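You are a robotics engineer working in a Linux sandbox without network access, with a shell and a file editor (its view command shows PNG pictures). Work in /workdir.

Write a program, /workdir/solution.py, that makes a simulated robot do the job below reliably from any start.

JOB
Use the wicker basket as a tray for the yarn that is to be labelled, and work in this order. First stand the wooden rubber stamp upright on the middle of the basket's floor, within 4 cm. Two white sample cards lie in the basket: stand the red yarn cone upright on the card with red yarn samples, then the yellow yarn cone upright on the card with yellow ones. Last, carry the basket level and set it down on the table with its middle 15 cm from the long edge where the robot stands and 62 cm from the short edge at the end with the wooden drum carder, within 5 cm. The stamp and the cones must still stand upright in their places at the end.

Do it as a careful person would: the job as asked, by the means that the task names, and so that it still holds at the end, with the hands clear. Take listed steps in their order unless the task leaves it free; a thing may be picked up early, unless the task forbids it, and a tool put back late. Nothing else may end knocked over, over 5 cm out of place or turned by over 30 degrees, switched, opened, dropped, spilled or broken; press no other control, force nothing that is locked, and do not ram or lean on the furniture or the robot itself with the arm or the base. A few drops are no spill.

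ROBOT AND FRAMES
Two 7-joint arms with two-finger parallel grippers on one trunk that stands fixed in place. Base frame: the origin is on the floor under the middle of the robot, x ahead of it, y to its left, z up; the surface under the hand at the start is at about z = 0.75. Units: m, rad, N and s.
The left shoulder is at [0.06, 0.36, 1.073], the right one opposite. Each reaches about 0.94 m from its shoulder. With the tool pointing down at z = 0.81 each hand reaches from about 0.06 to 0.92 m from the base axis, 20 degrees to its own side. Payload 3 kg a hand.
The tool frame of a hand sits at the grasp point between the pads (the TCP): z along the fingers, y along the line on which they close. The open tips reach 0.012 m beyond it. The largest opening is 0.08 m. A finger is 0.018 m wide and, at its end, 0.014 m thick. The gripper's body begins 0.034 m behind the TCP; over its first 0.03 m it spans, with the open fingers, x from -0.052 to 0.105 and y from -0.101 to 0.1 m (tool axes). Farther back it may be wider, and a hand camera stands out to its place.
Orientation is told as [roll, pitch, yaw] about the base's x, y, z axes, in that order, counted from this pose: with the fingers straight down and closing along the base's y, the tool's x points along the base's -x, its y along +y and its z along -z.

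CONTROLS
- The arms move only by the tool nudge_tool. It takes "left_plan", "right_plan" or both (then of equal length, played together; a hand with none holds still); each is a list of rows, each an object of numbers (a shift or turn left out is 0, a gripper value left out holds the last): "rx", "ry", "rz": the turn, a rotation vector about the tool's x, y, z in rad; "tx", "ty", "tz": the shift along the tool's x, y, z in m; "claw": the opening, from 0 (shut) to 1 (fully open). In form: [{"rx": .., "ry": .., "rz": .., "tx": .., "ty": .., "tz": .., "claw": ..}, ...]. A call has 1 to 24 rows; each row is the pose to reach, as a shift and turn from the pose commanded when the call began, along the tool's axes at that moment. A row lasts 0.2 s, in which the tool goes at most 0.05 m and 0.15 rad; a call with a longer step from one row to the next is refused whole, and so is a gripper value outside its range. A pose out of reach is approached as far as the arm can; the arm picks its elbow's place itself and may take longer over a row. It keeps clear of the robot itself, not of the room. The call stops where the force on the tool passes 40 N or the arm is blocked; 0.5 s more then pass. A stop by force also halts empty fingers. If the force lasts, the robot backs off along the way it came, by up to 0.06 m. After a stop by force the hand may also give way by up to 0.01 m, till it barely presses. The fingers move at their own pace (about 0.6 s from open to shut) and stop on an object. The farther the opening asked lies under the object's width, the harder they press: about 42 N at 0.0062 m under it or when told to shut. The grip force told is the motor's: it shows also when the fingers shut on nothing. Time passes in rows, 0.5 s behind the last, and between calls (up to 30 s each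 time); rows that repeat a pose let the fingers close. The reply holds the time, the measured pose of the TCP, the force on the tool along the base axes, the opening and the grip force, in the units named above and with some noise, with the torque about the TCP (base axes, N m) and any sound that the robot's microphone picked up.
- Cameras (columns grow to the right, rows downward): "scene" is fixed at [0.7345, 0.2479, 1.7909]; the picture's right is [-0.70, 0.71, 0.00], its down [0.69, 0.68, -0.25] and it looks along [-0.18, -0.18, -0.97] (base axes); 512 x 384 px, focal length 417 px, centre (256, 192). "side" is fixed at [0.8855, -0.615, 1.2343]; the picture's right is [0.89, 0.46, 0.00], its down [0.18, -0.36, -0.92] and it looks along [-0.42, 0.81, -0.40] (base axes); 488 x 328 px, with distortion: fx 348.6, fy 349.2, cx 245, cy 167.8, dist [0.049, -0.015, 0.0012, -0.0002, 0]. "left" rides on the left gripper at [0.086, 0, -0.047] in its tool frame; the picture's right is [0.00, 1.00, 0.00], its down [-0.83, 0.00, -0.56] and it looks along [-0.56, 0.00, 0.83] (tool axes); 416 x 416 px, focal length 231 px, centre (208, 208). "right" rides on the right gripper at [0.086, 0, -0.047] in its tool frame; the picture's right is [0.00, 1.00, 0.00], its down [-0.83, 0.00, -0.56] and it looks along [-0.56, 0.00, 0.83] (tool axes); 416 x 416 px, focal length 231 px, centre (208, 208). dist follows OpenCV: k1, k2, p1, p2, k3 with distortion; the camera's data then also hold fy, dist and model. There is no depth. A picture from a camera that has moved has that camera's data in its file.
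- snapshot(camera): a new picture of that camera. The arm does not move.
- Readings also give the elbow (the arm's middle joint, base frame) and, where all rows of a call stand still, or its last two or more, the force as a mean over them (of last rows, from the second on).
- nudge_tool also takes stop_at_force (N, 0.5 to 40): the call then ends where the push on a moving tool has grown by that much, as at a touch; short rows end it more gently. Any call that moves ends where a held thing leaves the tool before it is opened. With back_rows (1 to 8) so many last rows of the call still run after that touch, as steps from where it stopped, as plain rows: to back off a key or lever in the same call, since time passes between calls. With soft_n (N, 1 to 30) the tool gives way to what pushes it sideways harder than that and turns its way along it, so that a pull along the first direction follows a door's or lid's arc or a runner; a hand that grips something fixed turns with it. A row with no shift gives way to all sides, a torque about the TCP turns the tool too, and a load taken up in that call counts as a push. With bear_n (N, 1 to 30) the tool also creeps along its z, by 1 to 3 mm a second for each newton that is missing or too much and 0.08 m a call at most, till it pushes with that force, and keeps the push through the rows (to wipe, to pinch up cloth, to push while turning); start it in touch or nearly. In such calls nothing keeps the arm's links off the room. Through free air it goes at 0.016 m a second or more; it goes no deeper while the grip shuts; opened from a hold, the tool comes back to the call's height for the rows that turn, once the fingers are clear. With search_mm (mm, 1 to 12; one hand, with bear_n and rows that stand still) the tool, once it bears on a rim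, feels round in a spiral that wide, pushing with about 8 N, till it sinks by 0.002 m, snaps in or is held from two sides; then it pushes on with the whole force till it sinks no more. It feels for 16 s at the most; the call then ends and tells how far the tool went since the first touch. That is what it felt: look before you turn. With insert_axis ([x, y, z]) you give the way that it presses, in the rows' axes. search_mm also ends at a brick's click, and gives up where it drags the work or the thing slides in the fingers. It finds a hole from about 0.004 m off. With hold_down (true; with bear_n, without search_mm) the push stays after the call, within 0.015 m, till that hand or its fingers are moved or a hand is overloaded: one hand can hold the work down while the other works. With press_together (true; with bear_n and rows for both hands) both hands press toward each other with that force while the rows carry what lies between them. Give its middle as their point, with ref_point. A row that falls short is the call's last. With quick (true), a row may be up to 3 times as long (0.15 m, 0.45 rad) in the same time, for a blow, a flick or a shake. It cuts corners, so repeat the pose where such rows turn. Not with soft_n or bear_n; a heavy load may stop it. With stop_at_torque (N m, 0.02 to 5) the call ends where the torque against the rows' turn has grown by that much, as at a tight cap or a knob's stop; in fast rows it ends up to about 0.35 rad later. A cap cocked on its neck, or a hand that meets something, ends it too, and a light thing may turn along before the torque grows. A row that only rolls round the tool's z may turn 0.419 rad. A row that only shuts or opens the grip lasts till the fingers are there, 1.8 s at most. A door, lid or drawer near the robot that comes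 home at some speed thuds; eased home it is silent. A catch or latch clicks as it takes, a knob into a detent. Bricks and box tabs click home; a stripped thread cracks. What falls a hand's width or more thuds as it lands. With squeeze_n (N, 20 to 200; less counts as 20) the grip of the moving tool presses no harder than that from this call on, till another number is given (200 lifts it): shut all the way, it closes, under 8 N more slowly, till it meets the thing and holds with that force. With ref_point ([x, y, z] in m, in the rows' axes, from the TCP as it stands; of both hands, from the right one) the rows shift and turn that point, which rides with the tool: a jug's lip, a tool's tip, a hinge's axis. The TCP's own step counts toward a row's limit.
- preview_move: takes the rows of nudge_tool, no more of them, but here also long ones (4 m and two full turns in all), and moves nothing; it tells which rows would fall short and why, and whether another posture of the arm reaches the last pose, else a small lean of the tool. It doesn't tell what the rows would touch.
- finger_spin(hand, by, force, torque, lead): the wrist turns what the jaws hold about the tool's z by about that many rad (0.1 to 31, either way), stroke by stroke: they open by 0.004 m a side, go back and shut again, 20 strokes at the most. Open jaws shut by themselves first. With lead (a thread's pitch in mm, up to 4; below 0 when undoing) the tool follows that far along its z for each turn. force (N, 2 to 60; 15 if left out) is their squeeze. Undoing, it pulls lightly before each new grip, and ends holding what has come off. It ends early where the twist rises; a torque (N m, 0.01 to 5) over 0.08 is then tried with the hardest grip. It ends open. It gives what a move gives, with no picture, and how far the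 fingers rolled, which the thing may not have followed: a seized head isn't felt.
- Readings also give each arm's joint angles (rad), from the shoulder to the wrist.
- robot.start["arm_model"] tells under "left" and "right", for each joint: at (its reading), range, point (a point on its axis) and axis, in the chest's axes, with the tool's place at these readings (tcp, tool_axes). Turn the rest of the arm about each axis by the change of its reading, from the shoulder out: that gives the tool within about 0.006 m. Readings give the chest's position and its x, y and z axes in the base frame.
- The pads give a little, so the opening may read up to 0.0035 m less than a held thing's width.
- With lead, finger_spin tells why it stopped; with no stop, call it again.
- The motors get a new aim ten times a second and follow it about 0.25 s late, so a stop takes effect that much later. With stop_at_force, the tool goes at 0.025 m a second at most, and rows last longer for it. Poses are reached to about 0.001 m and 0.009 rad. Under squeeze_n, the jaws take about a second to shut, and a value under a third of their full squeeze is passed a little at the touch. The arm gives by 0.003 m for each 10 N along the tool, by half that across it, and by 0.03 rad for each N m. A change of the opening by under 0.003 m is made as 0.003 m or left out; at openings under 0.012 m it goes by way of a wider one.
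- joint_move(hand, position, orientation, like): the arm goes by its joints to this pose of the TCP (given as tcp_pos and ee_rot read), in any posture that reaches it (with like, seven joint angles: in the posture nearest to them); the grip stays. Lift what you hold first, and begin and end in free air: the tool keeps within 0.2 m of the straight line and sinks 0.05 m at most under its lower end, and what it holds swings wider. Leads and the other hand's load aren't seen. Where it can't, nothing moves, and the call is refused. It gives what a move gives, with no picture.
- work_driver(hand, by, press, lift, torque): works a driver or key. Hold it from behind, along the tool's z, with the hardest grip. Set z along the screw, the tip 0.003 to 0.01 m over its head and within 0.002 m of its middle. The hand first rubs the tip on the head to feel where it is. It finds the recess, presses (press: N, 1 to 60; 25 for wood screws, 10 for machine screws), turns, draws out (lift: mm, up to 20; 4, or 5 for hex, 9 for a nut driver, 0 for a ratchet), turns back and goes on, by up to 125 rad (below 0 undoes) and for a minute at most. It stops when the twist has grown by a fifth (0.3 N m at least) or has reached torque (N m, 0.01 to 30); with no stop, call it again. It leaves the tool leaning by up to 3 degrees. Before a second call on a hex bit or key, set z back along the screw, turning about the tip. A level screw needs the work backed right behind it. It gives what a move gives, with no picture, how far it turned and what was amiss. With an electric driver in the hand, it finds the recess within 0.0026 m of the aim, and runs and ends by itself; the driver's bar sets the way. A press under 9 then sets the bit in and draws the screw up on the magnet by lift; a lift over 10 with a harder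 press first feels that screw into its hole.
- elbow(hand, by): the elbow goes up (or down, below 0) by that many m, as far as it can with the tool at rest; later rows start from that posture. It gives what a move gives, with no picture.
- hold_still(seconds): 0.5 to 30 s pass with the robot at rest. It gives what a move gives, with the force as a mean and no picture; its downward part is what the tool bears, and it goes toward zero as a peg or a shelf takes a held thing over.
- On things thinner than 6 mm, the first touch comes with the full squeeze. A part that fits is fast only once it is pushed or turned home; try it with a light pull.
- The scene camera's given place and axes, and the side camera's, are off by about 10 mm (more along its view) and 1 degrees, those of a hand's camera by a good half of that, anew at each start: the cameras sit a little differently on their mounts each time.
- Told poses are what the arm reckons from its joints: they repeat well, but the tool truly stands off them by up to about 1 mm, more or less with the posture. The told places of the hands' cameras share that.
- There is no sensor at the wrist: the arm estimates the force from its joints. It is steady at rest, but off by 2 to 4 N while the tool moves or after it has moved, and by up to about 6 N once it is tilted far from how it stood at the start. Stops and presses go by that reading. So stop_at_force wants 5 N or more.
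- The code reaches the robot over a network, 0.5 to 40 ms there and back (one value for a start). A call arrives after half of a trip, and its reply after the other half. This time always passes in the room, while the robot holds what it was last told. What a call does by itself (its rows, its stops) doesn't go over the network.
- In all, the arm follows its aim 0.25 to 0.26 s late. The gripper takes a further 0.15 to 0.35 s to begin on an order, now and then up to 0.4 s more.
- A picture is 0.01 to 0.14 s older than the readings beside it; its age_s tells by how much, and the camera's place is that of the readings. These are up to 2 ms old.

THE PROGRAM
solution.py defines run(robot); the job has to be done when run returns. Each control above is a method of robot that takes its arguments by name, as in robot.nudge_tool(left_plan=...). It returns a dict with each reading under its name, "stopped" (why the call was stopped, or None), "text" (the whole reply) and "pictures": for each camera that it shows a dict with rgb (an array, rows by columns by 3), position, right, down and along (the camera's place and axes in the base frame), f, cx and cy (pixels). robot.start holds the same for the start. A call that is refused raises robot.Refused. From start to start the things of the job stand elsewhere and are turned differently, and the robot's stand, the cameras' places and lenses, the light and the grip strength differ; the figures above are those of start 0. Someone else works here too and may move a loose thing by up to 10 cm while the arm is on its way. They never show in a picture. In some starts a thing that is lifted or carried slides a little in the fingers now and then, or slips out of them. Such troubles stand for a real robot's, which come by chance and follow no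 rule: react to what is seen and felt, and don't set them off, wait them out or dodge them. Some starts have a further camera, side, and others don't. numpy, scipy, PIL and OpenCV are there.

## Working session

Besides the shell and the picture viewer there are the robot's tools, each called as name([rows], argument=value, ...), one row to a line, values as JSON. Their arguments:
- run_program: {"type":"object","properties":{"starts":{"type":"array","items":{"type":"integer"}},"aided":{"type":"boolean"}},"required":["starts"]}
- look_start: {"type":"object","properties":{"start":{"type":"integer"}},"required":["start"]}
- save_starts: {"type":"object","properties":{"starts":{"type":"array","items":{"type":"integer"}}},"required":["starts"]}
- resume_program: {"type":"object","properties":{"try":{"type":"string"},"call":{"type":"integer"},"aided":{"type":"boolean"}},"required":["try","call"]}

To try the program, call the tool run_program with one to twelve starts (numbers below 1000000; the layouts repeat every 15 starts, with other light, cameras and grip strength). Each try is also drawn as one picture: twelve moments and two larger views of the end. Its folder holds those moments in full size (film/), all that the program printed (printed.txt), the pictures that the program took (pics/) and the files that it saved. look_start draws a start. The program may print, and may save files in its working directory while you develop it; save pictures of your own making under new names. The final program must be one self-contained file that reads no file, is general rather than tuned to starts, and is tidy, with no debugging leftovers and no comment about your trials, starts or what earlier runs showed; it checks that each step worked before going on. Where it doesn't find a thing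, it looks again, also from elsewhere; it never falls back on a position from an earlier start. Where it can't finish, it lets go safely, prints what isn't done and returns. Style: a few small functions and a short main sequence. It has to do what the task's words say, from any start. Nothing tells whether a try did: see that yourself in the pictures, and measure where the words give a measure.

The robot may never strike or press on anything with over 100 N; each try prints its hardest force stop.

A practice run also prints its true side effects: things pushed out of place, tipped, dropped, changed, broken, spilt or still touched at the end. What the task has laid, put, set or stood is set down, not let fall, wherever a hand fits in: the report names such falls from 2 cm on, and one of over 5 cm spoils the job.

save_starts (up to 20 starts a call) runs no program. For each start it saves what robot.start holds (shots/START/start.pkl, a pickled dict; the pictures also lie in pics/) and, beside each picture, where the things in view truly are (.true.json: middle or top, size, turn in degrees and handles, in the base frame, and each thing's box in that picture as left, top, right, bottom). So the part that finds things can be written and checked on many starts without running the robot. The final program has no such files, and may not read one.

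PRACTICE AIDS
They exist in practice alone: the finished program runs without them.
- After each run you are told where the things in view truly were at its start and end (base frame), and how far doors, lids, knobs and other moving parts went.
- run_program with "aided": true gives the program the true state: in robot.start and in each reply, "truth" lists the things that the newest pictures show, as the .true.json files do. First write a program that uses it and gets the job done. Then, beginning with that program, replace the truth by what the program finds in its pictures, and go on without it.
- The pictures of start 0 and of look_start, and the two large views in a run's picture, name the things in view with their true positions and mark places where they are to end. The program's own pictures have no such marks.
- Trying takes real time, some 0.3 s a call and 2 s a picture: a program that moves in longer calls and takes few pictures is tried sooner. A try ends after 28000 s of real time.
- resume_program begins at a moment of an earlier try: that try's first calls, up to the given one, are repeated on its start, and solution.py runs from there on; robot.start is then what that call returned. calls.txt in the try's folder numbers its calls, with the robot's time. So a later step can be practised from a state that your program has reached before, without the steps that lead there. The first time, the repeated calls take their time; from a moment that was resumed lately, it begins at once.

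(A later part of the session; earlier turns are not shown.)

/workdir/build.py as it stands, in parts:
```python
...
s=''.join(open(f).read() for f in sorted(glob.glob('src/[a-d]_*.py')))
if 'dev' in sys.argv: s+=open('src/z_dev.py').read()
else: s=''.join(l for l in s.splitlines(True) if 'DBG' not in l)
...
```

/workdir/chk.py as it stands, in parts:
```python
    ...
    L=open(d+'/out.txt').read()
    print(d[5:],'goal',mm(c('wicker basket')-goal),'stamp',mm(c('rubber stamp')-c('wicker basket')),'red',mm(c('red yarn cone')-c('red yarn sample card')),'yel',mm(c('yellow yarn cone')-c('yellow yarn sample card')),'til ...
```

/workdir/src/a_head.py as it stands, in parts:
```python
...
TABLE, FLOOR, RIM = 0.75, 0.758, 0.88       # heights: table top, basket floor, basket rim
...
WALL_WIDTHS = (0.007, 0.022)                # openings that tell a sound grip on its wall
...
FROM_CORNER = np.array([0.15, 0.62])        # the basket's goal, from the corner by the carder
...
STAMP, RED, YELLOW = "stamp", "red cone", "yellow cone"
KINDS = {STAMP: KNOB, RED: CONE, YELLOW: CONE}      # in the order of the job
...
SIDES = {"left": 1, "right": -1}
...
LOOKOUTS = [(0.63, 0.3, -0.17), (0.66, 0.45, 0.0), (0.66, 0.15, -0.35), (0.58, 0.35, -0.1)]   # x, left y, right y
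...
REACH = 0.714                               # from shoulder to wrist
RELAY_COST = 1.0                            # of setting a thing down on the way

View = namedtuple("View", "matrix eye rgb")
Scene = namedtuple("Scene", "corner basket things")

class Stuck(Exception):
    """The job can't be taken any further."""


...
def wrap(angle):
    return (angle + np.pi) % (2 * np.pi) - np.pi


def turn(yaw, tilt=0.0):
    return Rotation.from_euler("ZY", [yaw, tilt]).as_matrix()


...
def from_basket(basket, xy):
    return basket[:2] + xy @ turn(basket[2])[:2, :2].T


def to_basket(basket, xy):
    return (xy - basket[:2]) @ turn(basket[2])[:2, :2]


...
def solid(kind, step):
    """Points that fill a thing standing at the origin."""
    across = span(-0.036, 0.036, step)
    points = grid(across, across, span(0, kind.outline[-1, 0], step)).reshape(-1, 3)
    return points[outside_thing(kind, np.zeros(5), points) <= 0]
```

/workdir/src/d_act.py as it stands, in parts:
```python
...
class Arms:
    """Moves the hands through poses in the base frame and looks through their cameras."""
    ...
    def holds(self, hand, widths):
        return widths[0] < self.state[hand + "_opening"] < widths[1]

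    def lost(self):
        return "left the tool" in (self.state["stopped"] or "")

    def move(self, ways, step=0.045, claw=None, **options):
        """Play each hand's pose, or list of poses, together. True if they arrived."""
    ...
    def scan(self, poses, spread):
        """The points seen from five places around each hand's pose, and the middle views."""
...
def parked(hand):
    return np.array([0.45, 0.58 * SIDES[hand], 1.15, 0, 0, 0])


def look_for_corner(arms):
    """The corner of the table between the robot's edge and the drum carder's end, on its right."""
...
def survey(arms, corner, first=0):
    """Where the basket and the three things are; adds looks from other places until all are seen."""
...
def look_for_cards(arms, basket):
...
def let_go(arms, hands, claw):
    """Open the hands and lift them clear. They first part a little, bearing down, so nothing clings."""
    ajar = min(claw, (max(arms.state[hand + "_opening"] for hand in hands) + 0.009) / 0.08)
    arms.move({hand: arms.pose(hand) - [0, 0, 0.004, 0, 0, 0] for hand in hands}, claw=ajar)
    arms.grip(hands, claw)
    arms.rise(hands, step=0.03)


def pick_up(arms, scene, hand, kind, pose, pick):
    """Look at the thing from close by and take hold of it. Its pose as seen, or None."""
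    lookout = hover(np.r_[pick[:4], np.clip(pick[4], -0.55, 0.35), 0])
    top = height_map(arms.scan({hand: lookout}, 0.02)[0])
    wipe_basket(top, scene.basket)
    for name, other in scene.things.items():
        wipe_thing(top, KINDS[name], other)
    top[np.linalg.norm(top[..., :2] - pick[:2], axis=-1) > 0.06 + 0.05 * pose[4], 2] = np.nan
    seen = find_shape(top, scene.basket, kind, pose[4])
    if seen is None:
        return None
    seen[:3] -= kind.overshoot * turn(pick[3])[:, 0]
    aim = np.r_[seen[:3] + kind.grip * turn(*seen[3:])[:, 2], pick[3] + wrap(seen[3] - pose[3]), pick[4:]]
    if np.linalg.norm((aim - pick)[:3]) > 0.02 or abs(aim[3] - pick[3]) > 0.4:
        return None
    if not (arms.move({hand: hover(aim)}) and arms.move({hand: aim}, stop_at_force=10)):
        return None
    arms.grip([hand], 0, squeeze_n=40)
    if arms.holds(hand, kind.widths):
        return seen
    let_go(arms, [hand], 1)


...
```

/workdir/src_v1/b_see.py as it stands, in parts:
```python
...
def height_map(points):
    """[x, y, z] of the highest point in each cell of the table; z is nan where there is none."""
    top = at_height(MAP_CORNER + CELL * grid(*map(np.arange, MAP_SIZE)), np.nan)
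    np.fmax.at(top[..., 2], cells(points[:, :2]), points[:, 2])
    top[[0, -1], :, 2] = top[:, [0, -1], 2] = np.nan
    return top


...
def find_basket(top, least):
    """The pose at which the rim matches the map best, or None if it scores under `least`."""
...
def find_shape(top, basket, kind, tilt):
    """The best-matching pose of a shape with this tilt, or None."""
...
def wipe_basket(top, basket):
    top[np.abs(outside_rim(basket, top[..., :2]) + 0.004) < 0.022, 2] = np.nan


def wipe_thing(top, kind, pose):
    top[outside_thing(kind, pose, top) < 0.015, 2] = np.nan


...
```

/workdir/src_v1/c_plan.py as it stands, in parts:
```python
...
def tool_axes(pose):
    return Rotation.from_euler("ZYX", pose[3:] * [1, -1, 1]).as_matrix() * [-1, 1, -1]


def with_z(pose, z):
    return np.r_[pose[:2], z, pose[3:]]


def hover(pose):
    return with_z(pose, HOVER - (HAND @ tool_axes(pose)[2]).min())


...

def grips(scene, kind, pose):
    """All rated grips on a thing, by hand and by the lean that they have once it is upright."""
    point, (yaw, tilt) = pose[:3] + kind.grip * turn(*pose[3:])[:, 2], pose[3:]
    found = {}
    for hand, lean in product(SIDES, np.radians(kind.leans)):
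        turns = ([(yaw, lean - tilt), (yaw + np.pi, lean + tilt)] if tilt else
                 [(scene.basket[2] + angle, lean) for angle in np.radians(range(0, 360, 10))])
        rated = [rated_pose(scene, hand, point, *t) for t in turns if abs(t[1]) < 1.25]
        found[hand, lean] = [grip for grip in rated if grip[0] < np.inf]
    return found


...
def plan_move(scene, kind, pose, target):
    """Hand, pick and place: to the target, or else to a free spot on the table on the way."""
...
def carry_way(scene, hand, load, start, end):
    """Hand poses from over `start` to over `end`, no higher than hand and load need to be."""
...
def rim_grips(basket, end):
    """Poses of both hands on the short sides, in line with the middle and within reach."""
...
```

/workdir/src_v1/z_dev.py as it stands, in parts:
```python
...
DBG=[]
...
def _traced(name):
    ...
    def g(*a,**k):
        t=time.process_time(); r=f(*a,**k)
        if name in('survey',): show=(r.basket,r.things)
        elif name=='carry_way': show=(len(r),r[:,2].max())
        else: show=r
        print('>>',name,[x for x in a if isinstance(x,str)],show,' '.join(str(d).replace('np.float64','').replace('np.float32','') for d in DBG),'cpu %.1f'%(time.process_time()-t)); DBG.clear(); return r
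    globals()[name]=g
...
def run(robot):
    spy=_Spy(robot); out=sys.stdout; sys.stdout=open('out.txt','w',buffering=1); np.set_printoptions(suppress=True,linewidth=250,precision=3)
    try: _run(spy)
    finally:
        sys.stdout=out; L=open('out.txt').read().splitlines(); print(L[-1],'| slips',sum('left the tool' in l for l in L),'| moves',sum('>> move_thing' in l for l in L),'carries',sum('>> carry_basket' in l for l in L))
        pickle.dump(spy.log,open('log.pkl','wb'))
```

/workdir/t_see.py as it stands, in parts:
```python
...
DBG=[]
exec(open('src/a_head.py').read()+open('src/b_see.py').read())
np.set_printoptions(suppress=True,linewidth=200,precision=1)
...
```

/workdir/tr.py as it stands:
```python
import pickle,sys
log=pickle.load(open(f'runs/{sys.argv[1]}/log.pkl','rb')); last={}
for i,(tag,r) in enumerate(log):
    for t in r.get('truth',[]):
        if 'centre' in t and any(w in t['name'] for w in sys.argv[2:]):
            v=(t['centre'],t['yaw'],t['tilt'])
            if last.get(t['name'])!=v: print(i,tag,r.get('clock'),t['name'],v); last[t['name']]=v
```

```bash
cd /workdir && python3 - <<'E'
f='src/d_act.py'
s=open(f).read()
i=s.index('def pick_up(')
s=s[:i]+'''def pick_up(arms, scene, hand, name, pose, pick):
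    """Look at the thing from close by and take hold of it. Returns its pose as seen."""
    kind, lookout = KINDS[name], hover(np.r_[pick[:4], np.clip(pick[4], -0.55, 0.35), 0])
    top = height_map(arms.scan({hand: lookout}, 0.02)[0])
    wipe_basket(top, scene.basket)
    for other, place in scene.things.items():
        wipe_thing(top, KINDS[other], place)
    top[np.linalg.norm(top[..., :2] - pick[:2], axis=-1) > 0.06 + 0.05 * pose[4], 2] = np.nan
    seen = find_shape(top, scene.basket, kind, pose[4])
    if seen is None:
        raise Missed(f"the {name} wasn't found from close by")
    seen[:3] -= kind.overshoot * turn(pick[3])[:, 0]
    aim = np.r_[grip_point(kind, seen), pick[3] + wrap(seen[3] - pose[3]), pick[4:]]
    if np.linalg.norm((aim - pick)[:3]) > 0.02 or abs(aim[3] - pick[3]) > 0.4:
        raise Missed(f"the {name} wasn't where it had been seen")
    if not (arms.move({hand: hover(aim)}) and arms.move({hand: aim}, stop_at_force=10)):
        raise Missed(f"the hand didn't get down to the {name}")
    arms.grip([hand], 0, squeeze_n=40)
    if not arms.holds(hand, kind.widths):
        let_go(arms, [hand], 1)
        raise Missed(f"the grip on the {name} wasn't sound")
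    return seen


def carry_and_set_down(arms, scene, hand, load, spot):
    """True if the held thing has come to stand at this hand pose."""
    way = carry_way(scene, hand, load, arms.pose(hand), spot)
    if arms.move({hand: np.vstack([way, with_z(spot, spot[2] + 0.035)])}):
        arms.move({hand: with_z(spot, spot[2] - 0.012)}, step=0.003, stop_at_force=6)
    return not arms.lost() and np.linalg.norm((arms.pose(hand) - spot)[:3]) < 0.03


def move_thing(arms, scene, name, target):
    """Take a thing to its target, or one stage nearer. True if it was set down at the target."""
    kind, pose = KINDS[name], scene.things[name]
    scene = scene._replace(things={n: p for n, p in scene.things.items() if n != name})
    for leans in (kind.leans, (-5, 5), (-10, 10), (-20, 20)):
        plan = plan_move(scene, kind._replace(leans=leans), pose, target)
        if plan:
            break
    else:
        raise Missed(f"no hand can take the {name} to its place")
    hand, pick, place = plan
    arms.move({other: parked(other) for other in SIDES if other != hand})
    pose = pick_up(arms, scene, hand, name, pose, pick)
    pick = arms.pose(hand)
    load = (solid(kind, 0.008) @ turn(*pose[3:]).T + pose[:3] - pick[:3]) @ tool_axes(pick)
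    arrived = carry_and_set_down(arms, scene, hand, load, place)
    if not (arrived or arms.lost() or carry_and_set_down(arms, scene, hand, load, pick) or arms.lost()):
        arms.move({hand: with_z(arms.pose(hand), pick[2] - 0.012)}, stop_at_force=6)
    let_go(arms, [hand], 0.8)
    return arrived and np.linalg.norm(place[:2] - target) < 0.01


def take_basket(arms, basket, end):
    """Look at the basket from close by and grip both short sides. Returns its pose as seen."""
    lookouts = {hand: np.r_[grip[:2] - [0.03, 0], 1.02, grip[3], 0, 0]
                for hand, grip in rim_grips(basket, end).items()}
    seen = find_basket(height_map(arms.scan(lookouts, 0.025)[0]), least=0.3)
    if seen is None or np.linalg.norm(seen[:2] - basket[:2]) > 0.03:
        raise Missed("the basket wasn't where it had been seen")
    grips = rim_grips(seen, end)
    ways = {hand: [hover(grip), with_z(grip, RIM + 0.05)] for hand, grip in grips.items()}
    if not (arms.move(ways, claw=0.5) and arms.move(grips, stop_at_force=10)):
        raise Missed("the hands didn't get down to the basket's rim")
    arms.grip(SIDES, 0, squeeze_n=200)
    if not all(arms.holds(hand, WALL_WIDTHS) for hand in SIDES):
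        let_go(arms, SIDES, 0.5)
        raise Missed("the grip on the basket wasn't sound")
    return seen


def carry_basket(arms, basket, goal):
    """Carry the basket just over the table in short stages; set it down at the goal, or if it slides."""
    end = np.r_[goal, 0]
    basket = take_basket(arms, basket, end)
    heights = {hand: arms.pose(hand)[2] for hand in SIDES}
    widths = {hand: arms.state[hand + "_opening"] + np.array([-0.0015, 0.008]) for hand in SIDES}
    squared = np.r_[end[0], 0.75 * basket[1] + 0.25 * end[1], 0]
    for place in np.vstack([np.linspace(basket, squared, 4), np.linspace(squared, end, 9)[1:]]):
        poses = {hand: arms.pose(hand) for hand in SIDES}
        moved = arms.move({hand: np.r_[from_basket(place, to_basket(basket, pose[:2])), heights[hand] + 0.03,
                                       pose[3] + place[2] - basket[2], pose[4:]]
                           for hand, pose in poses.items()}, step=0.025)
        if not (moved and all(arms.holds(hand, widths[hand]) for hand in SIDES)):
            break
        basket = place
    for hands in (SIDES, ["left"], ["right"]):
        arms.move({hand: with_z(arms.pose(hand), heights[hand] - 0.005) for hand in hands}, stop_at_force=10)
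    let_go(arms, SIDES, 0.5)


def still_standing(scene, places, names):
    """The names up to the first thing that isn't seen upright in its place in the basket."""
    def stands(name):
        pose = scene.things[name]
        off = np.linalg.norm(to_basket(scene.basket, pose[:2]) - places[name])
        return off < KINDS[name].slack and not pose[4]

    return list(takewhile(stands, names))


def run(robot):
    arms, placed, done, misses = Arms(robot), [], [], 0
    try:
        scene = survey(arms, look_for_corner(arms))
        goal = scene.corner + FROM_CORNER
        places = {STAMP: np.zeros(2), **look_for_cards(arms, scene.basket)}
        for _ in range(ROUNDS):
            try:
                if len(done) < len(KINDS):
                    name = list(KINDS)[len(done)]
                    arrived = move_thing(arms, scene, name, from_basket(scene.basket, places[name]))
                    placed = done + [name] if arrived else done
                elif np.linalg.norm(scene.basket[:2] - goal) > 0.025:
                    carry_basket(arms, scene.basket, goal)
                else:
                    print("Done: the loaded basket stands in its place.")
                    return
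                misses = 0
            except Missed as why:
                misses += 1
                if misses > len(LOOKOUTS):
                    raise Stuck(why)
            scene = survey(arms, scene.corner, first=misses)
            done = still_standing(scene, places, placed)
        raise Stuck("too many tries")
    except Stuck as why:
        todo = [f"the {name}" for name in KINDS if name not in done] + ["the basket"]
        print(f"Stopped: {why}. Not put in place: {', '.join(todo)}.")
'''
open(f,'w').write(s)
def sub(f,a,b):
    s=open(f).read(); assert s.count(a)==1,(f,a,s.count(a)); open(f,'w').write(s.replace(a,b))
sub('src/a_head.py','''class Stuck(Exception):
    """The job can't be taken any further."""
''','''class Missed(Exception):
    """The hands didn't get hold of a thing; they are empty, and a new look may help."""


class Stuck(Exception):
    """The job can't be taken any further."""
''')
sub('src/a_head.py','''RELAY_COST = 1.0                            # of setting a thing down on the way
''','''RELAY_COST = 1.0                            # of setting a thing down on the way
ROUNDS = 25                                 # of looking and acting, at the most
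''')
sub('src/c_plan.py','''def grips(scene, kind, pose):
    """All rated grips on a thing, by hand and by the lean that they have once it is upright."""
    point, (yaw, tilt) = pose[:3] + kind.grip * turn(*pose[3:])[:, 2], pose[3:]
''','''def grip_point(kind, pose):
    return pose[:3] + kind.grip * turn(*pose[3:])[:, 2]


def grips(scene, kind, pose):
    """All rated grips on a thing, by hand and by the lean that they have once it is upright."""
    point, (yaw, tilt) = grip_point(kind, pose), pose[3:]
''')
sub('src/z_dev.py','''        t=time.process_time(); r=f(*a,**k)
''','''        t=time.process_time()
        try: r=f(*a,**k)
        except (Missed,Stuck) as e:
            print('>>',name,'RAISED',e,DBG); DBG.clear(); raise
''')
sub('src/z_dev.py',"""'| moves',""","""'| missed',sum('RAISED' in l and ('move_thing' in l or 'carry_basket' in l) for l in L),'| moves',""")
sub('chk.py','''L.count("] None ('")''','''L.count("RAISED")''')
E
python3 build.py dev
```

```text
766 lines
```

run_program(starts=[212,213,214,215,216,217,218,219,220,221,222,223], aided=true)

```text
start 212: the program ran to its end; ended at 91 s after 100 calls; force stops 0; side effects: stamp tipped; stamp was dropped, not set down; rubber stamp was let fall 17 cm into its place; picture: runs/035_start212/film.png
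truly, at the start (base frame, m): rubber stamp middle [0.699, -0.354, 0.789], turned -105.0 degrees; wicker basket middle [0.718, 0.304, 0.815], turned -85.0 degrees; red yarn cone middle [0.739, -0.111, 0.825], turned 49.0 degrees; red yarn sample card middle [0.726, 0.209, 0.759], turned -175.0 degrees; yellow yarn cone middle [0.589, -0.231, 0.825], turned -63.0 degrees; yellow yarn sample card middle [0.71, 0.398, 0.759], turned -175.0 degrees; pine table front strip top [0.67, 0.05, 0.75], turned -90.0 degrees
truly, at the end (base frame, m): rubber stamp middle [0.659, -0.219, 0.765], turned 17.0 degrees; wicker basket middle [0.718, 0.304, 0.815], turned -85.0 degrees; red yarn cone middle [0.739, -0.111, 0.825], turned 49.0 degrees; red yarn sample card middle [0.726, 0.209, 0.759], turned -175.0 degrees; yellow yarn cone middle [0.589, -0.231, 0.825], turned -63.0 degrees; yellow yarn sample card middle [0.71, 0.398, 0.759], turned -175.0 degrees; pine table front strip top [0.67, 0.05, 0.75], turned -90.0 degrees
truly, parts that move: warp beam wing nut turns from 0 (shut) to 180 (open) degrees: 0 at the start, 0 to 0 on the way, 0 at the end; row counter reset key slides from 0 (shut) to 2 (open) mm: -0 at the start, -0 to -0 on the way, -0 at the end; warp beam turns from 0 (shut) to -14 (open) degrees: -0 at the start, -0 to -0 on the way, -0 at the end; row counter count key slides from 0 (shut) to 2 (open) mm: -0 at the start, -0 to -0 on the way, -0 at the end
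Stopped: the basket, both cones and the upright stamp weren't all to be seen. Not put in place: the stamp, the red cone, the yellow cone, the basket. | slips 0 | missed 0 | moves 1 carries 0

start 213: the program ran to its end; ended at 248 s after 214 calls; force stops 0; side effects: none; picture: runs/035_start213/film.png
truly, at the start (base frame, m): rubber stamp middle [0.656, -0.179, 0.789], turned 153.0 degrees; wicker basket middle [0.61, 0.367, 0.815], turned 100.0 degrees; red yarn cone middle [0.673, 0.016, 0.825], turned -11.0 degrees; red yarn sample card middle [0.594, 0.461, 0.759], turned 10.0 degrees; yellow yarn cone middle [0.551, -0.076, 0.825], turned 71.0 degrees; yellow yarn sample card middle [0.626, 0.273, 0.759], turned 10.0 degrees; pine table front strip top [0.62, 0.15, 0.75], turned -90.0 degrees
truly, at the end (base frame, m): rubber stamp middle [0.632, -0.195, 0.797], turned 168.0 degrees; wicker basket middle [0.63, -0.191, 0.815], turned 90.0 degrees; red yarn cone middle [0.63, -0.098, 0.833], turned -21.0 degrees; red yarn sample card middle [0.631, -0.097, 0.759], turned -1.0 degrees; yellow yarn cone middle [0.634, -0.29, 0.833], turned 65.0 degrees; yellow yarn sample card middle [0.631, -0.287, 0.759], turned 1.0 degrees; pine table front strip top [0.62, 0.15, 0.75], turned -90.0 degrees; wide shed stick middle [0.795, -0.235, 0.754], turned -90.0 degrees; sanding block middle [0.89, -0.17, 0.765], turned -86.0 degrees
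truly, parts that move: warp beam turns from 0 (shut) to -14 (open) degrees: -0 at the start, -0 to -0 on the way, -0 at the end; warp beam wing nut turns from 0 (shut) to 180 (open) degrees: 0 at the start, 0 to 0 on the way, 0 at the end; row counter reset key slides from 0 (shut) to 2 (open) mm: -0 at the start, -0 to -0 on the way, -0 at the end; row counter count key slides from 0 (shut) to 2 (open) mm: -0 at the start, -0 to -0 on the way, -0 at the end
Done: the loaded basket stands in its place. | slips 0 | missed 0 | moves 4 carries 1

start 214: the program ran to its end; ended at 241 s after 212 calls; force stops 0; side effects: none; picture: runs/035_start214/film.png
truly, at the start (base frame, m): rubber stamp middle [0.769, -0.217, 0.789], turned -97.0 degrees; wicker basket middle [0.696, 0.285, 0.815], turned 87.0 degrees; red yarn cone middle [0.809, -0.061, 0.825], turned 110.0 degrees; red yarn sample card middle [0.702, 0.38, 0.759], turned -3.0 degrees; yellow yarn cone middle [0.677, -0.089, 0.825], turned 20.0 degrees; yellow yarn sample card middle [0.69, 0.19, 0.759], turned -3.0 degrees; pine table front strip top [0.72, 0.1, 0.75], turned -90.0 degrees
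truly, at the end (base frame, m): rubber stamp middle [0.731, -0.227, 0.797], turned -125.0 degrees; wicker basket middle [0.731, -0.228, 0.815], turned 91.0 degrees; red yarn cone middle [0.736, -0.129, 0.833], turned -175.0 degrees; red yarn sample card middle [0.731, -0.132, 0.759], turned 1.0 degrees; yellow yarn cone middle [0.733, -0.32, 0.833], turned 24.0 degrees; yellow yarn sample card middle [0.733, -0.321, 0.759], turned 1.0 degrees; pine table front strip top [0.72, 0.1, 0.75], turned -90.0 degrees
truly, parts that move: warp beam turns from 0 (shut) to -14 (open) degrees: -0 at the start, -0 to -0 on the way, -0 at the end; row counter count key slides from 0 (shut) to 2 (open) mm: -0 at the start, -0 to -0 on the way, -0 at the end; warp beam wing nut turns from 0 (shut) to 180 (open) degrees: 0 at the start, 0 to 0 on the way, 0 at the end; row counter reset key slides from 0 (shut) to 2 (open) mm: -0 at the start, -0 to -0 on the way, -0 at the end
Done: the loaded basket stands in its place. | slips 0 | missed 0 | moves 4 carries 1

start 215: the program ran to its end; ended at 199 s after 177 calls; force stops 0; side effects: none; picture: runs/035_start215/film.png
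truly, at the start (base frame, m): rubber stamp middle [0.71, -0.282, 0.789], turned 106.0 degrees; wicker basket middle [0.693, 0.109, 0.815], turned 100.0 degrees; red yarn cone middle [0.742, -0.167, 0.825], turned -83.0 degrees; red yarn sample card middle [0.676, 0.202, 0.759], turned 10.0 degrees; yellow yarn cone middle [0.618, -0.194, 0.825], turned 84.0 degrees; yellow yarn sample card middle [0.71, 0.015, 0.759], turned 10.0 degrees; pine table front strip top [0.67, 0.05, 0.75], turned -90.0 degrees; warp beam middle [0.933, 0.112, 0.764], turned to -0.0 degrees (shut 0.0, open -14.0)
truly, at the end (base frame, m): rubber stamp middle [0.679, -0.288, 0.797], turned 56.0 degrees; wicker basket middle [0.682, -0.286, 0.815], turned 90.0 degrees; red yarn cone middle [0.681, -0.193, 0.833], turned -93.0 degrees; red yarn sample card middle [0.682, -0.191, 0.759], turned 0.0 degrees; yellow yarn cone middle [0.685, -0.382, 0.833], turned 74.0 degrees; yellow yarn sample card middle [0.683, -0.381, 0.759], turned 0.0 degrees; pine table front strip top [0.67, 0.05, 0.75], turned -90.0 degrees
truly, parts that move: warp beam turns from 0 (shut) to -14 (open) degrees: -0 at the start, -0 to -0 on the way, -0 at the end; warp beam wing nut turns from 0 (shut) to 180 (open) degrees: 0 at the start, 0 to 0 on the way, 0 at the end; row counter count key slides from 0 (shut) to 2 (open) mm: -0 at the start, -0 to -0 on the way, -0 at the end; row counter reset key slides from 0 (shut) to 2 (open) mm: -0 at the start, -0 to -0 on the way, -0 at the end
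Done: the loaded basket stands in its place. | slips 0 | missed 0 | moves 3 carries 1

start 216: the program ran to its end; ended at 198 s after 178 calls; force stops 0; side effects: none; picture: runs/035_start216/film.png
truly, at the start (base frame, m): rubber stamp middle [0.647, -0.157, 0.789], turned 147.0 degrees; wicker basket middle [0.602, 0.307, 0.815], turned 87.0 degrees; red yarn cone middle [0.735, -0.011, 0.825], turned -157.0 degrees; red yarn sample card middle [0.606, 0.402, 0.759], turned -3.0 degrees; yellow yarn cone middle [0.616, -0.036, 0.825], turned -135.0 degrees; yellow yarn sample card middle [0.598, 0.212, 0.759], turned -3.0 degrees; pine table front strip top [0.62, 0.15, 0.75], turned -90.0 degrees; wide shed stick middle [0.795, -0.235, 0.754], turned -90.0 degrees
truly, at the end (base frame, m): rubber stamp middle [0.646, -0.184, 0.797], turned 139.0 degrees; wicker basket middle [0.644, -0.184, 0.815], turned 90.0 degrees; red yarn cone middle [0.641, -0.09, 0.833], turned -175.0 degrees; red yarn sample card middle [0.644, -0.088, 0.759], turned 0.0 degrees; yellow yarn cone middle [0.645, -0.277, 0.833], turned -132.0 degrees; yellow yarn sample card middle [0.644, -0.277, 0.759], turned 0.0 degrees; pine table front strip top [0.62, 0.15, 0.75], turned -90.0 degrees; wide shed stick middle [0.795, -0.235, 0.754], turned -90.0 degrees; sanding block middle [0.89, -0.17, 0.765], turned -86.0 degrees
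truly, parts that move: warp beam turns from 0 (shut) to -14 (open) degrees: -0 at the start, -0 to -0 on the way, -0 at the end; warp beam wing nut turns from 0 (shut) to 180 (open) degrees: 0 at the start, 0 to 0 on the way, 0 at the end; row counter reset key slides from 0 (shut) to 2 (open) mm: -0 at the start, -0 to -0 on the way, -0 at the end; row counter count key slides from 0 (shut) to 2 (open) mm: -0 at the start, -0 to -0 on the way, -0 at the end
Done: the loaded basket stands in its place. | slips 0 | missed 0 | moves 3 carries 1

start 217: the program ran to its end; ended at 238 s after 212 calls; force stops 0; side effects: none; picture: runs/035_start217/film.png
truly, at the start (base frame, m): rubber stamp middle [0.711, -0.134, 0.789], turned 134.0 degrees; wicker basket middle [0.636, 0.3, 0.815], turned -94.0 degrees; red yarn cone middle [0.734, -0.033, 0.825], turned -115.0 degrees; red yarn sample card middle [0.629, 0.205, 0.759], turned 176.0 degrees; yellow yarn cone middle [0.598, -0.006, 0.825], turned 41.0 degrees; yellow yarn sample card middle [0.643, 0.395, 0.759], turned 176.0 degrees; pine table front strip top [0.62, 0.1, 0.75], turned -90.0 degrees; wide shed stick middle [0.795, -0.285, 0.754], turned -90.0 degrees; sanding block middle [0.89, -0.22, 0.765], turned -86.0 degrees
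truly, at the end (base frame, m): rubber stamp middle [0.636, -0.224, 0.797], turned 132.0 degrees; wicker basket middle [0.633, -0.227, 0.815], turned -90.0 degrees; red yarn cone middle [0.633, -0.316, 0.833], turned -111.0 degrees; red yarn sample card middle [0.633, -0.32, 0.759], turned 179.0 degrees; yellow yarn cone middle [0.632, -0.129, 0.833], turned 45.0 degrees; yellow yarn sample card middle [0.633, -0.13, 0.759], turned 180.0 degrees; pine table front strip top [0.62, 0.1, 0.75], turned -90.0 degrees; wide shed stick middle [0.795, -0.285, 0.754], turned -90.0 degrees
truly, parts that move: warp beam turns from 0 (shut) to -14 (open) degrees: -0 at the start, -0 to -0 on the way, -0 at the end; warp beam wing nut turns from 0 (shut) to 180 (open) degrees: 0 at the start, 0 to 0 on the way, 0 at the end; row counter count key slides from 0 (shut) to 2 (open) mm: -0 at the start, -0 to -0 on the way, -0 at the end; row counter reset key slides from 0 (shut) to 2 (open) mm: -0 at the start, -0 to -0 on the way, -0 at the end
Done: the loaded basket stands in its place. | slips 0 | missed 0 | moves 4 carries 1

start 218: the program ran to its end; ended at 204 s after 179 calls; force stops 0; side effects: none; picture: runs/035_start218/film.png
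truly, at the start (base frame, m): rubber stamp middle [0.587, -0.171, 0.789], turned -159.0 degrees; wicker basket middle [0.628, 0.457, 0.815], turned -88.0 degrees; red yarn cone middle [0.706, -0.055, 0.825], turned 13.0 degrees; red yarn sample card middle [0.631, 0.362, 0.759], turned -178.0 degrees; yellow yarn cone middle [0.551, -0.07, 0.825], turned -49.0 degrees; yellow yarn sample card middle [0.625, 0.552, 0.759], turned -178.0 degrees; pine table front strip top [0.62, 0.1, 0.75], turned -90.0 degrees; wide shed stick middle [0.795, -0.285, 0.754], turned -90.0 degrees; sanding block middle [0.89, -0.22, 0.765], turned -86.0 degrees
truly, at the end (base frame, m): rubber stamp middle [0.644, -0.224, 0.797], turned -176.0 degrees; wicker basket middle [0.642, -0.222, 0.815], turned -90.0 degrees; red yarn cone middle [0.643, -0.315, 0.833], turned 11.0 degrees; red yarn sample card middle [0.642, -0.315, 0.759], turned -180.0 degrees; yellow yarn cone middle [0.642, -0.128, 0.833], turned -51.0 degrees; yellow yarn sample card middle [0.642, -0.125, 0.759], turned -180.0 degrees; pine table front strip top [0.62, 0.1, 0.75], turned -90.0 degrees; wide shed stick middle [0.795, -0.285, 0.754], turned -90.0 degrees
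truly, parts that move: warp beam turns from 0 (shut) to -14 (open) degrees: -0 at the start, -0 to -0 on the way, -0 at the end; warp beam wing nut turns from 0 (shut) to 180 (open) degrees: 0 at the start, 0 to 0 on the way, 0 at the end; row counter count key slides from 0 (shut) to 2 (open) mm: -0 at the start, -0 to -0 on the way, -0 at the end
Done: the loaded basket stands in its place. | slips 0 | missed 0 | moves 3 carries 1

start 219: the program ran to its end; ended at 238 s after 212 calls; force stops 0; side effects: none; picture: runs/035_start219/film.png
truly, at the start (base frame, m): rubber stamp middle [0.629, -0.253, 0.789], turned -34.0 degrees; wicker basket middle [0.69, 0.2, 0.815], turned -90.0 degrees; red yarn cone middle [0.776, -0.092, 0.825], turned 28.0 degrees; red yarn sample card middle [0.69, 0.105, 0.759], turned 180.0 degrees; yellow yarn cone middle [0.586, -0.09, 0.825], turned 83.0 degrees; yellow yarn sample card middle [0.69, 0.295, 0.759], turned 180.0 degrees; pine table front strip top [0.67, 0.05, 0.75], turned -90.0 degrees
truly, at the end (base frame, m): rubber stamp middle [0.681, -0.285, 0.797], turned -35.0 degrees; wicker basket middle [0.682, -0.287, 0.815], turned -90.0 degrees; red yarn cone middle [0.685, -0.384, 0.833], turned 28.0 degrees; red yarn sample card middle [0.682, -0.384, 0.759], turned -180.0 degrees; yellow yarn cone middle [0.687, -0.196, 0.833], turned 83.0 degrees; yellow yarn sample card middle [0.682, -0.193, 0.759], turned -180.0 degrees; pine table front strip top [0.67, 0.05, 0.75], turned -90.0 degrees
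truly, parts that move: warp beam turns from 0 (shut) to -14 (open) degrees: -0 at the start, -0 to -0 on the way, -0 at the end; warp beam wing nut turns from 0 (shut) to 180 (open) degrees: 0 at the start, 0 to 0 on the way, 0 at the end; row counter count key slides from 0 (shut) to 2 (open) mm: -0 at the start, -0 to -0 on the way, -0 at the end; row counter reset key slides from 0 (shut) to 2 (open) mm: -0 at the start, -0 to -0 on the way, -0 at the end
Done: the loaded basket stands in its place. | slips 0 | missed 0 | moves 4 carries 1

start 220: the program ran to its end; ended at 274 s after 246 calls; force stops 0; side effects: none; picture: runs/035_start220/film.png
truly, at the start (base frame, m): rubber stamp middle [0.724, -0.265, 0.789], turned 103.0 degrees; wicker basket middle [0.771, 0.302, 0.815], turned 95.0 degrees; red yarn cone middle [0.767, -0.046, 0.825], turned -49.0 degrees; red yarn sample card middle [0.763, 0.397, 0.759], turned 5.0 degrees; yellow yarn cone middle [0.635, -0.15, 0.825], turned 20.0 degrees; yellow yarn sample card middle [0.779, 0.207, 0.759], turned 5.0 degrees; pine table front strip top [0.72, 0.1, 0.75], turned -90.0 degrees
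truly, at the end (base frame, m): rubber stamp middle [0.728, -0.23, 0.797], turned 152.0 degrees; wicker basket middle [0.727, -0.232, 0.815], turned 92.0 degrees; red yarn cone middle [0.722, -0.14, 0.833], turned -1.0 degrees; red yarn sample card middle [0.724, -0.135, 0.759], turned 2.0 degrees; yellow yarn cone middle [0.734, -0.322, 0.833], turned 11.0 degrees; yellow yarn sample card middle [0.73, -0.326, 0.759], turned 1.0 degrees; pine table front strip top [0.72, 0.1, 0.75], turned -90.0 degrees
truly, parts that move: warp beam turns from 0 (shut) to -14 (open) degrees: -0 at the start, -0 to -0 on the way, -0 at the end; row counter count key slides from 0 (shut) to 2 (open) mm: -0 at the start, -0 to -0 on the way, -0 at the end; row counter reset key slides from 0 (shut) to 2 (open) mm: -0 at the start, -0 to -0 on the way, -0 at the end; warp beam wing nut turns from 0 (shut) to 180 (open) degrees: 0 at the start, 0 to 0 on the way, 0 at the end
Done: the loaded basket stands in its place. | slips 1 | missed 0 | moves 5 carries 1

start 221: the program ran to its end; ended at 87 s after 99 calls; force stops 0; side effects: stamp tipped; stamp on the floor; picture: runs/035_start221/film.png
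truly, at the start (base frame, m): rubber stamp middle [0.61, -0.332, 0.789], turned 87.0 degrees; wicker basket middle [0.679, 0.304, 0.815], turned 91.0 degrees; red yarn cone middle [0.735, -0.102, 0.825], turned -73.0 degrees; red yarn sample card middle [0.678, 0.399, 0.759], turned 1.0 degrees; yellow yarn cone middle [0.581, -0.19, 0.825], turned -155.0 degrees; yellow yarn sample card middle [0.68, 0.209, 0.759], turned 1.0 degrees; pine table front strip top [0.67, 0.05, 0.75], turned -90.0 degrees; wide shed stick middle [0.845, -0.335, 0.754], turned -90.0 degrees
truly, at the end (base frame, m): rubber stamp middle [0.598, -0.043, 0.015], turned -107.0 degrees; wicker basket middle [0.679, 0.304, 0.815], turned 91.0 degrees; red yarn cone middle [0.735, -0.102, 0.825], turned -73.0 degrees; red yarn sample card middle [0.678, 0.399, 0.759], turned 1.0 degrees; yellow yarn cone middle [0.581, -0.19, 0.825], turned -155.0 degrees; yellow yarn sample card middle [0.68, 0.209, 0.759], turned 1.0 degrees; pine table front strip top [0.67, 0.05, 0.75], turned -90.0 degrees
truly, parts that move: warp beam wing nut turns from 0 (shut) to 180 (open) degrees: 0 at the start, 0 to 0 on the way, 0 at the end; row counter count key slides from 0 (shut) to 2 (open) mm: -0 at the start, -0 to -0 on the way, -0 at the end; warp beam turns from 0 (shut) to -14 (open) degrees: -0 at the start, -0 to -0 on the way, -0 at the end
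Stopped: the basket, both cones and the upright stamp weren't all to be seen. Not put in place: the stamp, the red cone, the yellow cone, the basket. | slips 1 | missed 0 | moves 1 carries 0

start 222: the program ran to its end; ended at 246 s after 213 calls; force stops 0; side effects: none; picture: runs/035_start222/film.png
truly, at the start (base frame, m): rubber stamp middle [0.727, -0.18, 0.789], turned -4.0 degrees; wicker basket middle [0.656, 0.383, 0.815], turned 96.0 degrees; red yarn cone middle [0.759, 0.062, 0.825], turned -74.0 degrees; red yarn sample card middle [0.645, 0.477, 0.759], turned 6.0 degrees; yellow yarn cone middle [0.645, -0.012, 0.825], turned 31.0 degrees; yellow yarn sample card middle [0.667, 0.289, 0.759], turned 6.0 degrees; pine table front strip top [0.67, 0.1, 0.75], turned -90.0 degrees
truly, at the end (base frame, m): rubber stamp middle [0.695, -0.232, 0.797], turned -12.0 degrees; wicker basket middle [0.693, -0.233, 0.815], turned 90.0 degrees; red yarn cone middle [0.692, -0.136, 0.833], turned -110.0 degrees; red yarn sample card middle [0.692, -0.137, 0.759], turned 0.0 degrees; yellow yarn cone middle [0.696, -0.324, 0.833], turned 25.0 degrees; yellow yarn sample card middle [0.693, -0.326, 0.759], turned 0.0 degrees; pine table front strip top [0.67, 0.1, 0.75], turned -90.0 degrees; wide shed stick middle [0.845, -0.285, 0.754], turned -90.0 degrees
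truly, parts that move: row counter count key slides from 0 (shut) to 2 (open) mm: -0 at the start, -0 to -0 on the way, -0 at the end; warp beam wing nut turns from 0 (shut) to 180 (open) degrees: 0 at the start, 0 to 0 on the way, 0 at the end; warp beam turns from 0 (shut) to -14 (open) degrees: -0 at the start, -0 to -0 on the way, -0 at the end
Done: the loaded basket stands in its place. | slips 0 | missed 0 | moves 4 carries 1

start 223: the program ran to its end; ended at 246 s after 213 calls; force stops 0; side effects: none; picture: runs/035_start223/film.png
truly, at the start (base frame, m): rubber stamp middle [0.601, -0.248, 0.789], turned 46.0 degrees; wicker basket middle [0.62, 0.251, 0.815], turned 98.0 degrees; red yarn cone middle [0.667, -0.076, 0.825], turned -68.0 degrees; red yarn sample card middle [0.607, 0.345, 0.759], turned 8.0 degrees; yellow yarn cone middle [0.552, -0.059, 0.825], turned -50.0 degrees; yellow yarn sample card middle [0.633, 0.157, 0.759], turned 8.0 degrees; pine table front strip top [0.62, 0.05, 0.75], turned -90.0 degrees; wide shed stick middle [0.795, -0.335, 0.754], turned -90.0 degrees
truly, at the end (base frame, m): rubber stamp middle [0.636, -0.279, 0.797], turned 41.0 degrees; wicker basket middle [0.634, -0.28, 0.815], turned 90.0 degrees; red yarn cone middle [0.635, -0.186, 0.833], turned -75.0 degrees; red yarn sample card middle [0.634, -0.184, 0.759], turned 0.0 degrees; yellow yarn cone middle [0.636, -0.376, 0.833], turned -57.0 degrees; yellow yarn sample card middle [0.635, -0.373, 0.759], turned 1.0 degrees; pine table front strip top [0.62, 0.05, 0.75], turned -90.0 degrees; wide shed stick middle [0.795, -0.335, 0.754], turned -90.0 degrees
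truly, parts that move: warp beam wing nut turns from 0 (shut) to 180 (open) degrees: 0 at the start, 0 to 0 on the way, 0 at the end; row counter reset key slides from 0 (shut) to 2 (open) mm: -0 at the start, -0 to -0 on the way, -0 at the end; warp beam turns from 0 (shut) to -14 (open) degrees: -0 at the start, -0 to -0 on the way, -0 at the end; row counter count key slides from 0 (shut) to 2 (open) mm: -0 at the start, -0 to -0 on the way, -0 at the end
Done: the loaded basket stands in its place. | slips 0 | missed 0 | moves 4 carries 1
```

```bash
cd /workdir && for s in 212 221; do echo == $s; cut -c1-300 runs/035_start$s/out.txt; python3 tr.py 035_start$s stamp | cut -c1-200; done
```

```text
== 212
>> look_for_corner [] [ 0.537 -0.895] ('corner', (0.3), (0.34)) cpu 0.0
   #3 3.6 rows 1  [('l', [0.5718, 0.2574, 1.1641], [-0.3, 0.5, 0.2], 0.0801), ('r', [0.5502, -0.6504, 1.1499], [0.8, -0.1, 1.2], 0.0801)]  
>> mount_offset [] [ 0.001  0.004 -0.003]  cpu 0.0
>> mount_offset [] [ 0.005 -0.002  0.012]  cpu 0.0
>> survey [] (array([0.718, 0.303, 0.072]), {'stamp': array([ 0.708, -0.356,  0.75 ,  0.   ,  0.   ]), 'red cone': array([ 0.744, -0.109,  0.75 ,  0.   ,  0.   ]), 'yellow cone': array([ 0.594, -0.23 ,  0.75 ,  0.   ,  0.   ])}) ('basket', (0.84)) ('cone', (0.53)) ('cone', (0.45)) ('knob', (0.76)) (
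>> look_for_cards [] {'red cone': array([ 0.002, -0.091]), 'yellow cone': array([0.001, 0.097])} ('cards', array([0.4 , 0.68, 0.92, 0.97], dtype=float32)) cpu 0.0
>> plan_move [] ('right', array([ 0.708, -0.356,  0.798,  0.072,  0.   ,  0.   ]), array([ 0.642, -0.05 ,  0.798,  0.072,  0.   ,  0.   ]))  cpu 1.0
   #21 21.7 rows 10  [('l', [0.4513, 0.5793, 1.1509], [0.4, 0.1, 0.9], 0.0801)]  
   #32 30.9 rows 1  [('r', [0.7047, -0.352, 0.9728], [1.2, 0.0, 1.2], 0.0801)]  
   #33 38.4 rows 4 {'stop_at_force': 10} [('r', [0.7047, -0.3528, 0.7977], [0.3, -0.5, 2.3], 0.0801)]  
   #34 39.7 rows 1 {'squeeze_n': 40} [('r', [0.7042, -0.3529, 0.7972], [0.6, -0.4, 2.7], 0.0147)]  
>> pick_up ['right', 'stamp'] [ 0.704 -0.353  0.75   0.     0.   ] ('knob', (0.77)) cpu 1.1
>> carry_way ['right'] (10, np.float64(0.9002849034104228))  cpu 0.1
   #35 43.1 rows 14  [('r', [0.6409, -0.0499, 0.8329], [-0.2, 0.1, 1.6], 0.0147)]  
   #36 46.7 rows 16 {'stop_at_force': 6} [('r', [0.6425, -0.0503, 0.7942], [-0.4, 1.0, 1.4], 0.0147)] stopped in row 16 (right hand): the force on the tool changed by as much as was asked; the commanded pose now  
   #37 47.9 rows 1  [('r', [0.6427, -0.0488, 0.7937], [-2.0, 1.0, 9.4], 0.0234)]  
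   #38 49.6 rows 1  [('r', [0.6425, -0.0489, 0.7938], [-0.9, 0.5, 2.5], 0.0633)]  
   #39 51.3 rows 6  [('r', [0.642, -0.0502, 0.9684], [-0.1, 0.2, 0.8], 0.0637)]  
>> move_thing ['stamp'] False  cpu 2.3
   #40 52.8 rows 1  [('l', [0.4502, 0.5796, 1.1512], [-0.2, -0.1, 0.8], 0.0801), ('r', [0.6422, -0.0503, 0.9716], [0.1, -0.4, 0.9], 0.0637)]  thud
>> survey RAISED the basket, both cones and the upright stamp weren't all to be seen [('basket', np.float64(0.84)), ('cone', np.float64(0.62)), ('cone', np.float64(0.52)), ('knob', np.float64(-0.16)), ('basket', np.float64(0.91)), ('cone', np.float64(0.63)), ('cone', np.float64(0.62)), ('knob', np.f
Stopped: the basket, both cones and the upright stamp weren't all to be seen. Not put in place: the stamp, the red cone, the yellow cone, the basket.
0 start 0.0 rubber stamp ([0.699, -0.354, 0.789], -105.0, 0)
34 move 39.7 rubber stamp ([0.699, -0.353, 0.793], -106.0, 1)
35 move 43.1 rubber stamp ([0.635, -0.05, 0.828], -105.0, 1)
36 move 46.7 rubber stamp ([0.637, -0.05, 0.789], -106.0, 1)
37 move 47.9 rubber stamp ([0.638, -0.053, 0.789], -105.0, 0)
38 move 49.6 rubber stamp ([0.639, -0.073, 0.789], -105.0, 0)
39 move 51.3 rubber stamp ([0.637, -0.068, 0.932], -105.0, 14)
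40 move 52.8 rubber stamp ([0.659, -0.219, 0.765], 17.0, 92)
== 221
>> look_for_corner [] [ 0.545 -0.899] ('corner', (0.33), (0.48)) cpu 0.0
   #3 3.7 rows 1  [('l', [0.5799, 0.2451, 1.1077], [-0.6, 0.2, 0.5], 0.0799), ('r', [0.5503, -0.6502, 1.1497], [1.8, -0.8, -0.2], 0.0799)]  
>> mount_offset [] [ 0.002 -0.007  0.003]  cpu 0.0
>> mount_offset [] [-0.002  0.002  0.006]  cpu 0.0
>> survey [] (array([0.679, 0.304, 0.01 ]), {'stamp': array([ 0.617, -0.333,  0.75 ,  0.   ,  0.   ]), 'red cone': array([ 0.737, -0.099,  0.75 ,  0.   ,  0.   ]), 'yellow cone': array([ 0.583, -0.187,  0.75 ,  0.   ,  0.   ])}) ('basket', (0.93)) ('cone', (0.52)) ('cone', (0.5)) ('knob', (0.73)) ('
>> look_for_cards [] {'red cone': array([0.002, 0.096]), 'yellow cone': array([ 0.   , -0.093])} ('cards', array([0.27, 0.7 , 0.99, 0.96], dtype=float32)) cpu 0.0
>> plan_move [] ('right', array([ 0.617, -0.333,  0.798, -0.339,  0.   ,  0.   ]), array([ 0.61 , -0.025,  0.798, -0.339,  0.   ,  0.   ]))  cpu 0.9
   #21 20.3 rows 9  [('l', [0.4497, 0.5789, 1.1491], [0.2, -1.0, 0.8], 0.0799)]  
   #32 29.6 rows 1  [('r', [0.6099, -0.3321, 0.9718], [2.6, -0.9, -0.2], 0.0799)]  
   #33 37.1 rows 4 {'stop_at_force': 10} [('r', [0.6106, -0.332, 0.7983], [0.8, -1.2, 1.5], 0.0799)]  
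   #34 38.4 rows 1 {'squeeze_n': 40} [('r', [0.6106, -0.332, 0.7983], [0.7, -1.4, 1.4], 0.0186)]  
>> pick_up ['right', 'stamp'] [ 0.61  -0.332  0.75   0.     0.   ] ('knob', (0.71)) cpu 0.9
>> carry_way ['right'] (11, np.float64(0.9013335251349988))  cpu 0.1
   #35 42.2 rows 15  [('r', [0.6091, -0.0245, 0.8324], [0.0, -0.4, 0.9], 0.0)] stopped in row 15 (right hand): the held thing left the tool; the commanded pose is now the measured one 
   #36 43.4 rows 1  [('r', [0.6089, -0.0246, 0.828], [-0.4, -0.8, 0.9], 0.01)]  thud
   #37 44.7 rows 1  [('r', [0.6089, -0.0246, 0.828], [-0.3, -0.9, 0.9], 0.0645)]  
   #38 46.2 rows 5  [('r', [0.609, -0.0247, 0.9726], [1.2, 0.1, -1.2], 0.0645)]  
>> move_thing ['stamp'] False  cpu 1.9
   #39 47.0 rows 1  [('l', [0.4503, 0.5796, 1.1496], [0.6, 0.2, 0.4], 0.0799), ('r', [0.6091, -0.0245, 0.9727], [0.8, 0.4, -1.3], 0.0645)]  
>> survey RAISED the basket, both cones and the upright stamp weren't all to be seen [('basket', np.float64(0.87)), ('cone', np.float64(0.48)), ('cone', np.float64(0.49)), ('knob', np.float64(0.14)), ('basket', np.float64(0.96)), ('cone', np.float64(0.59)), ('cone', np.float64(0.53)), ('knob', np.fl
Stopped: the basket, both cones and the upright stamp weren't all to be seen. Not put in place: the stamp, the red cone, the yellow cone, the basket.
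0 start 0.0 rubber stamp ([0.61, -0.332, 0.789], 87.0, 0)
34 move 38.4 rubber stamp ([0.61, -0.332, 0.789], 87.0, 1)
35 move 42.2 rubber stamp ([0.517, -0.075, 0.718], 177.0, 132)
36 move 43.4 rubber stamp ([0.601, -0.042, 0.019], -104.0, 93)
37 move 44.7 rubber stamp ([0.598, -0.043, 0.015], -107.0, 92)
```

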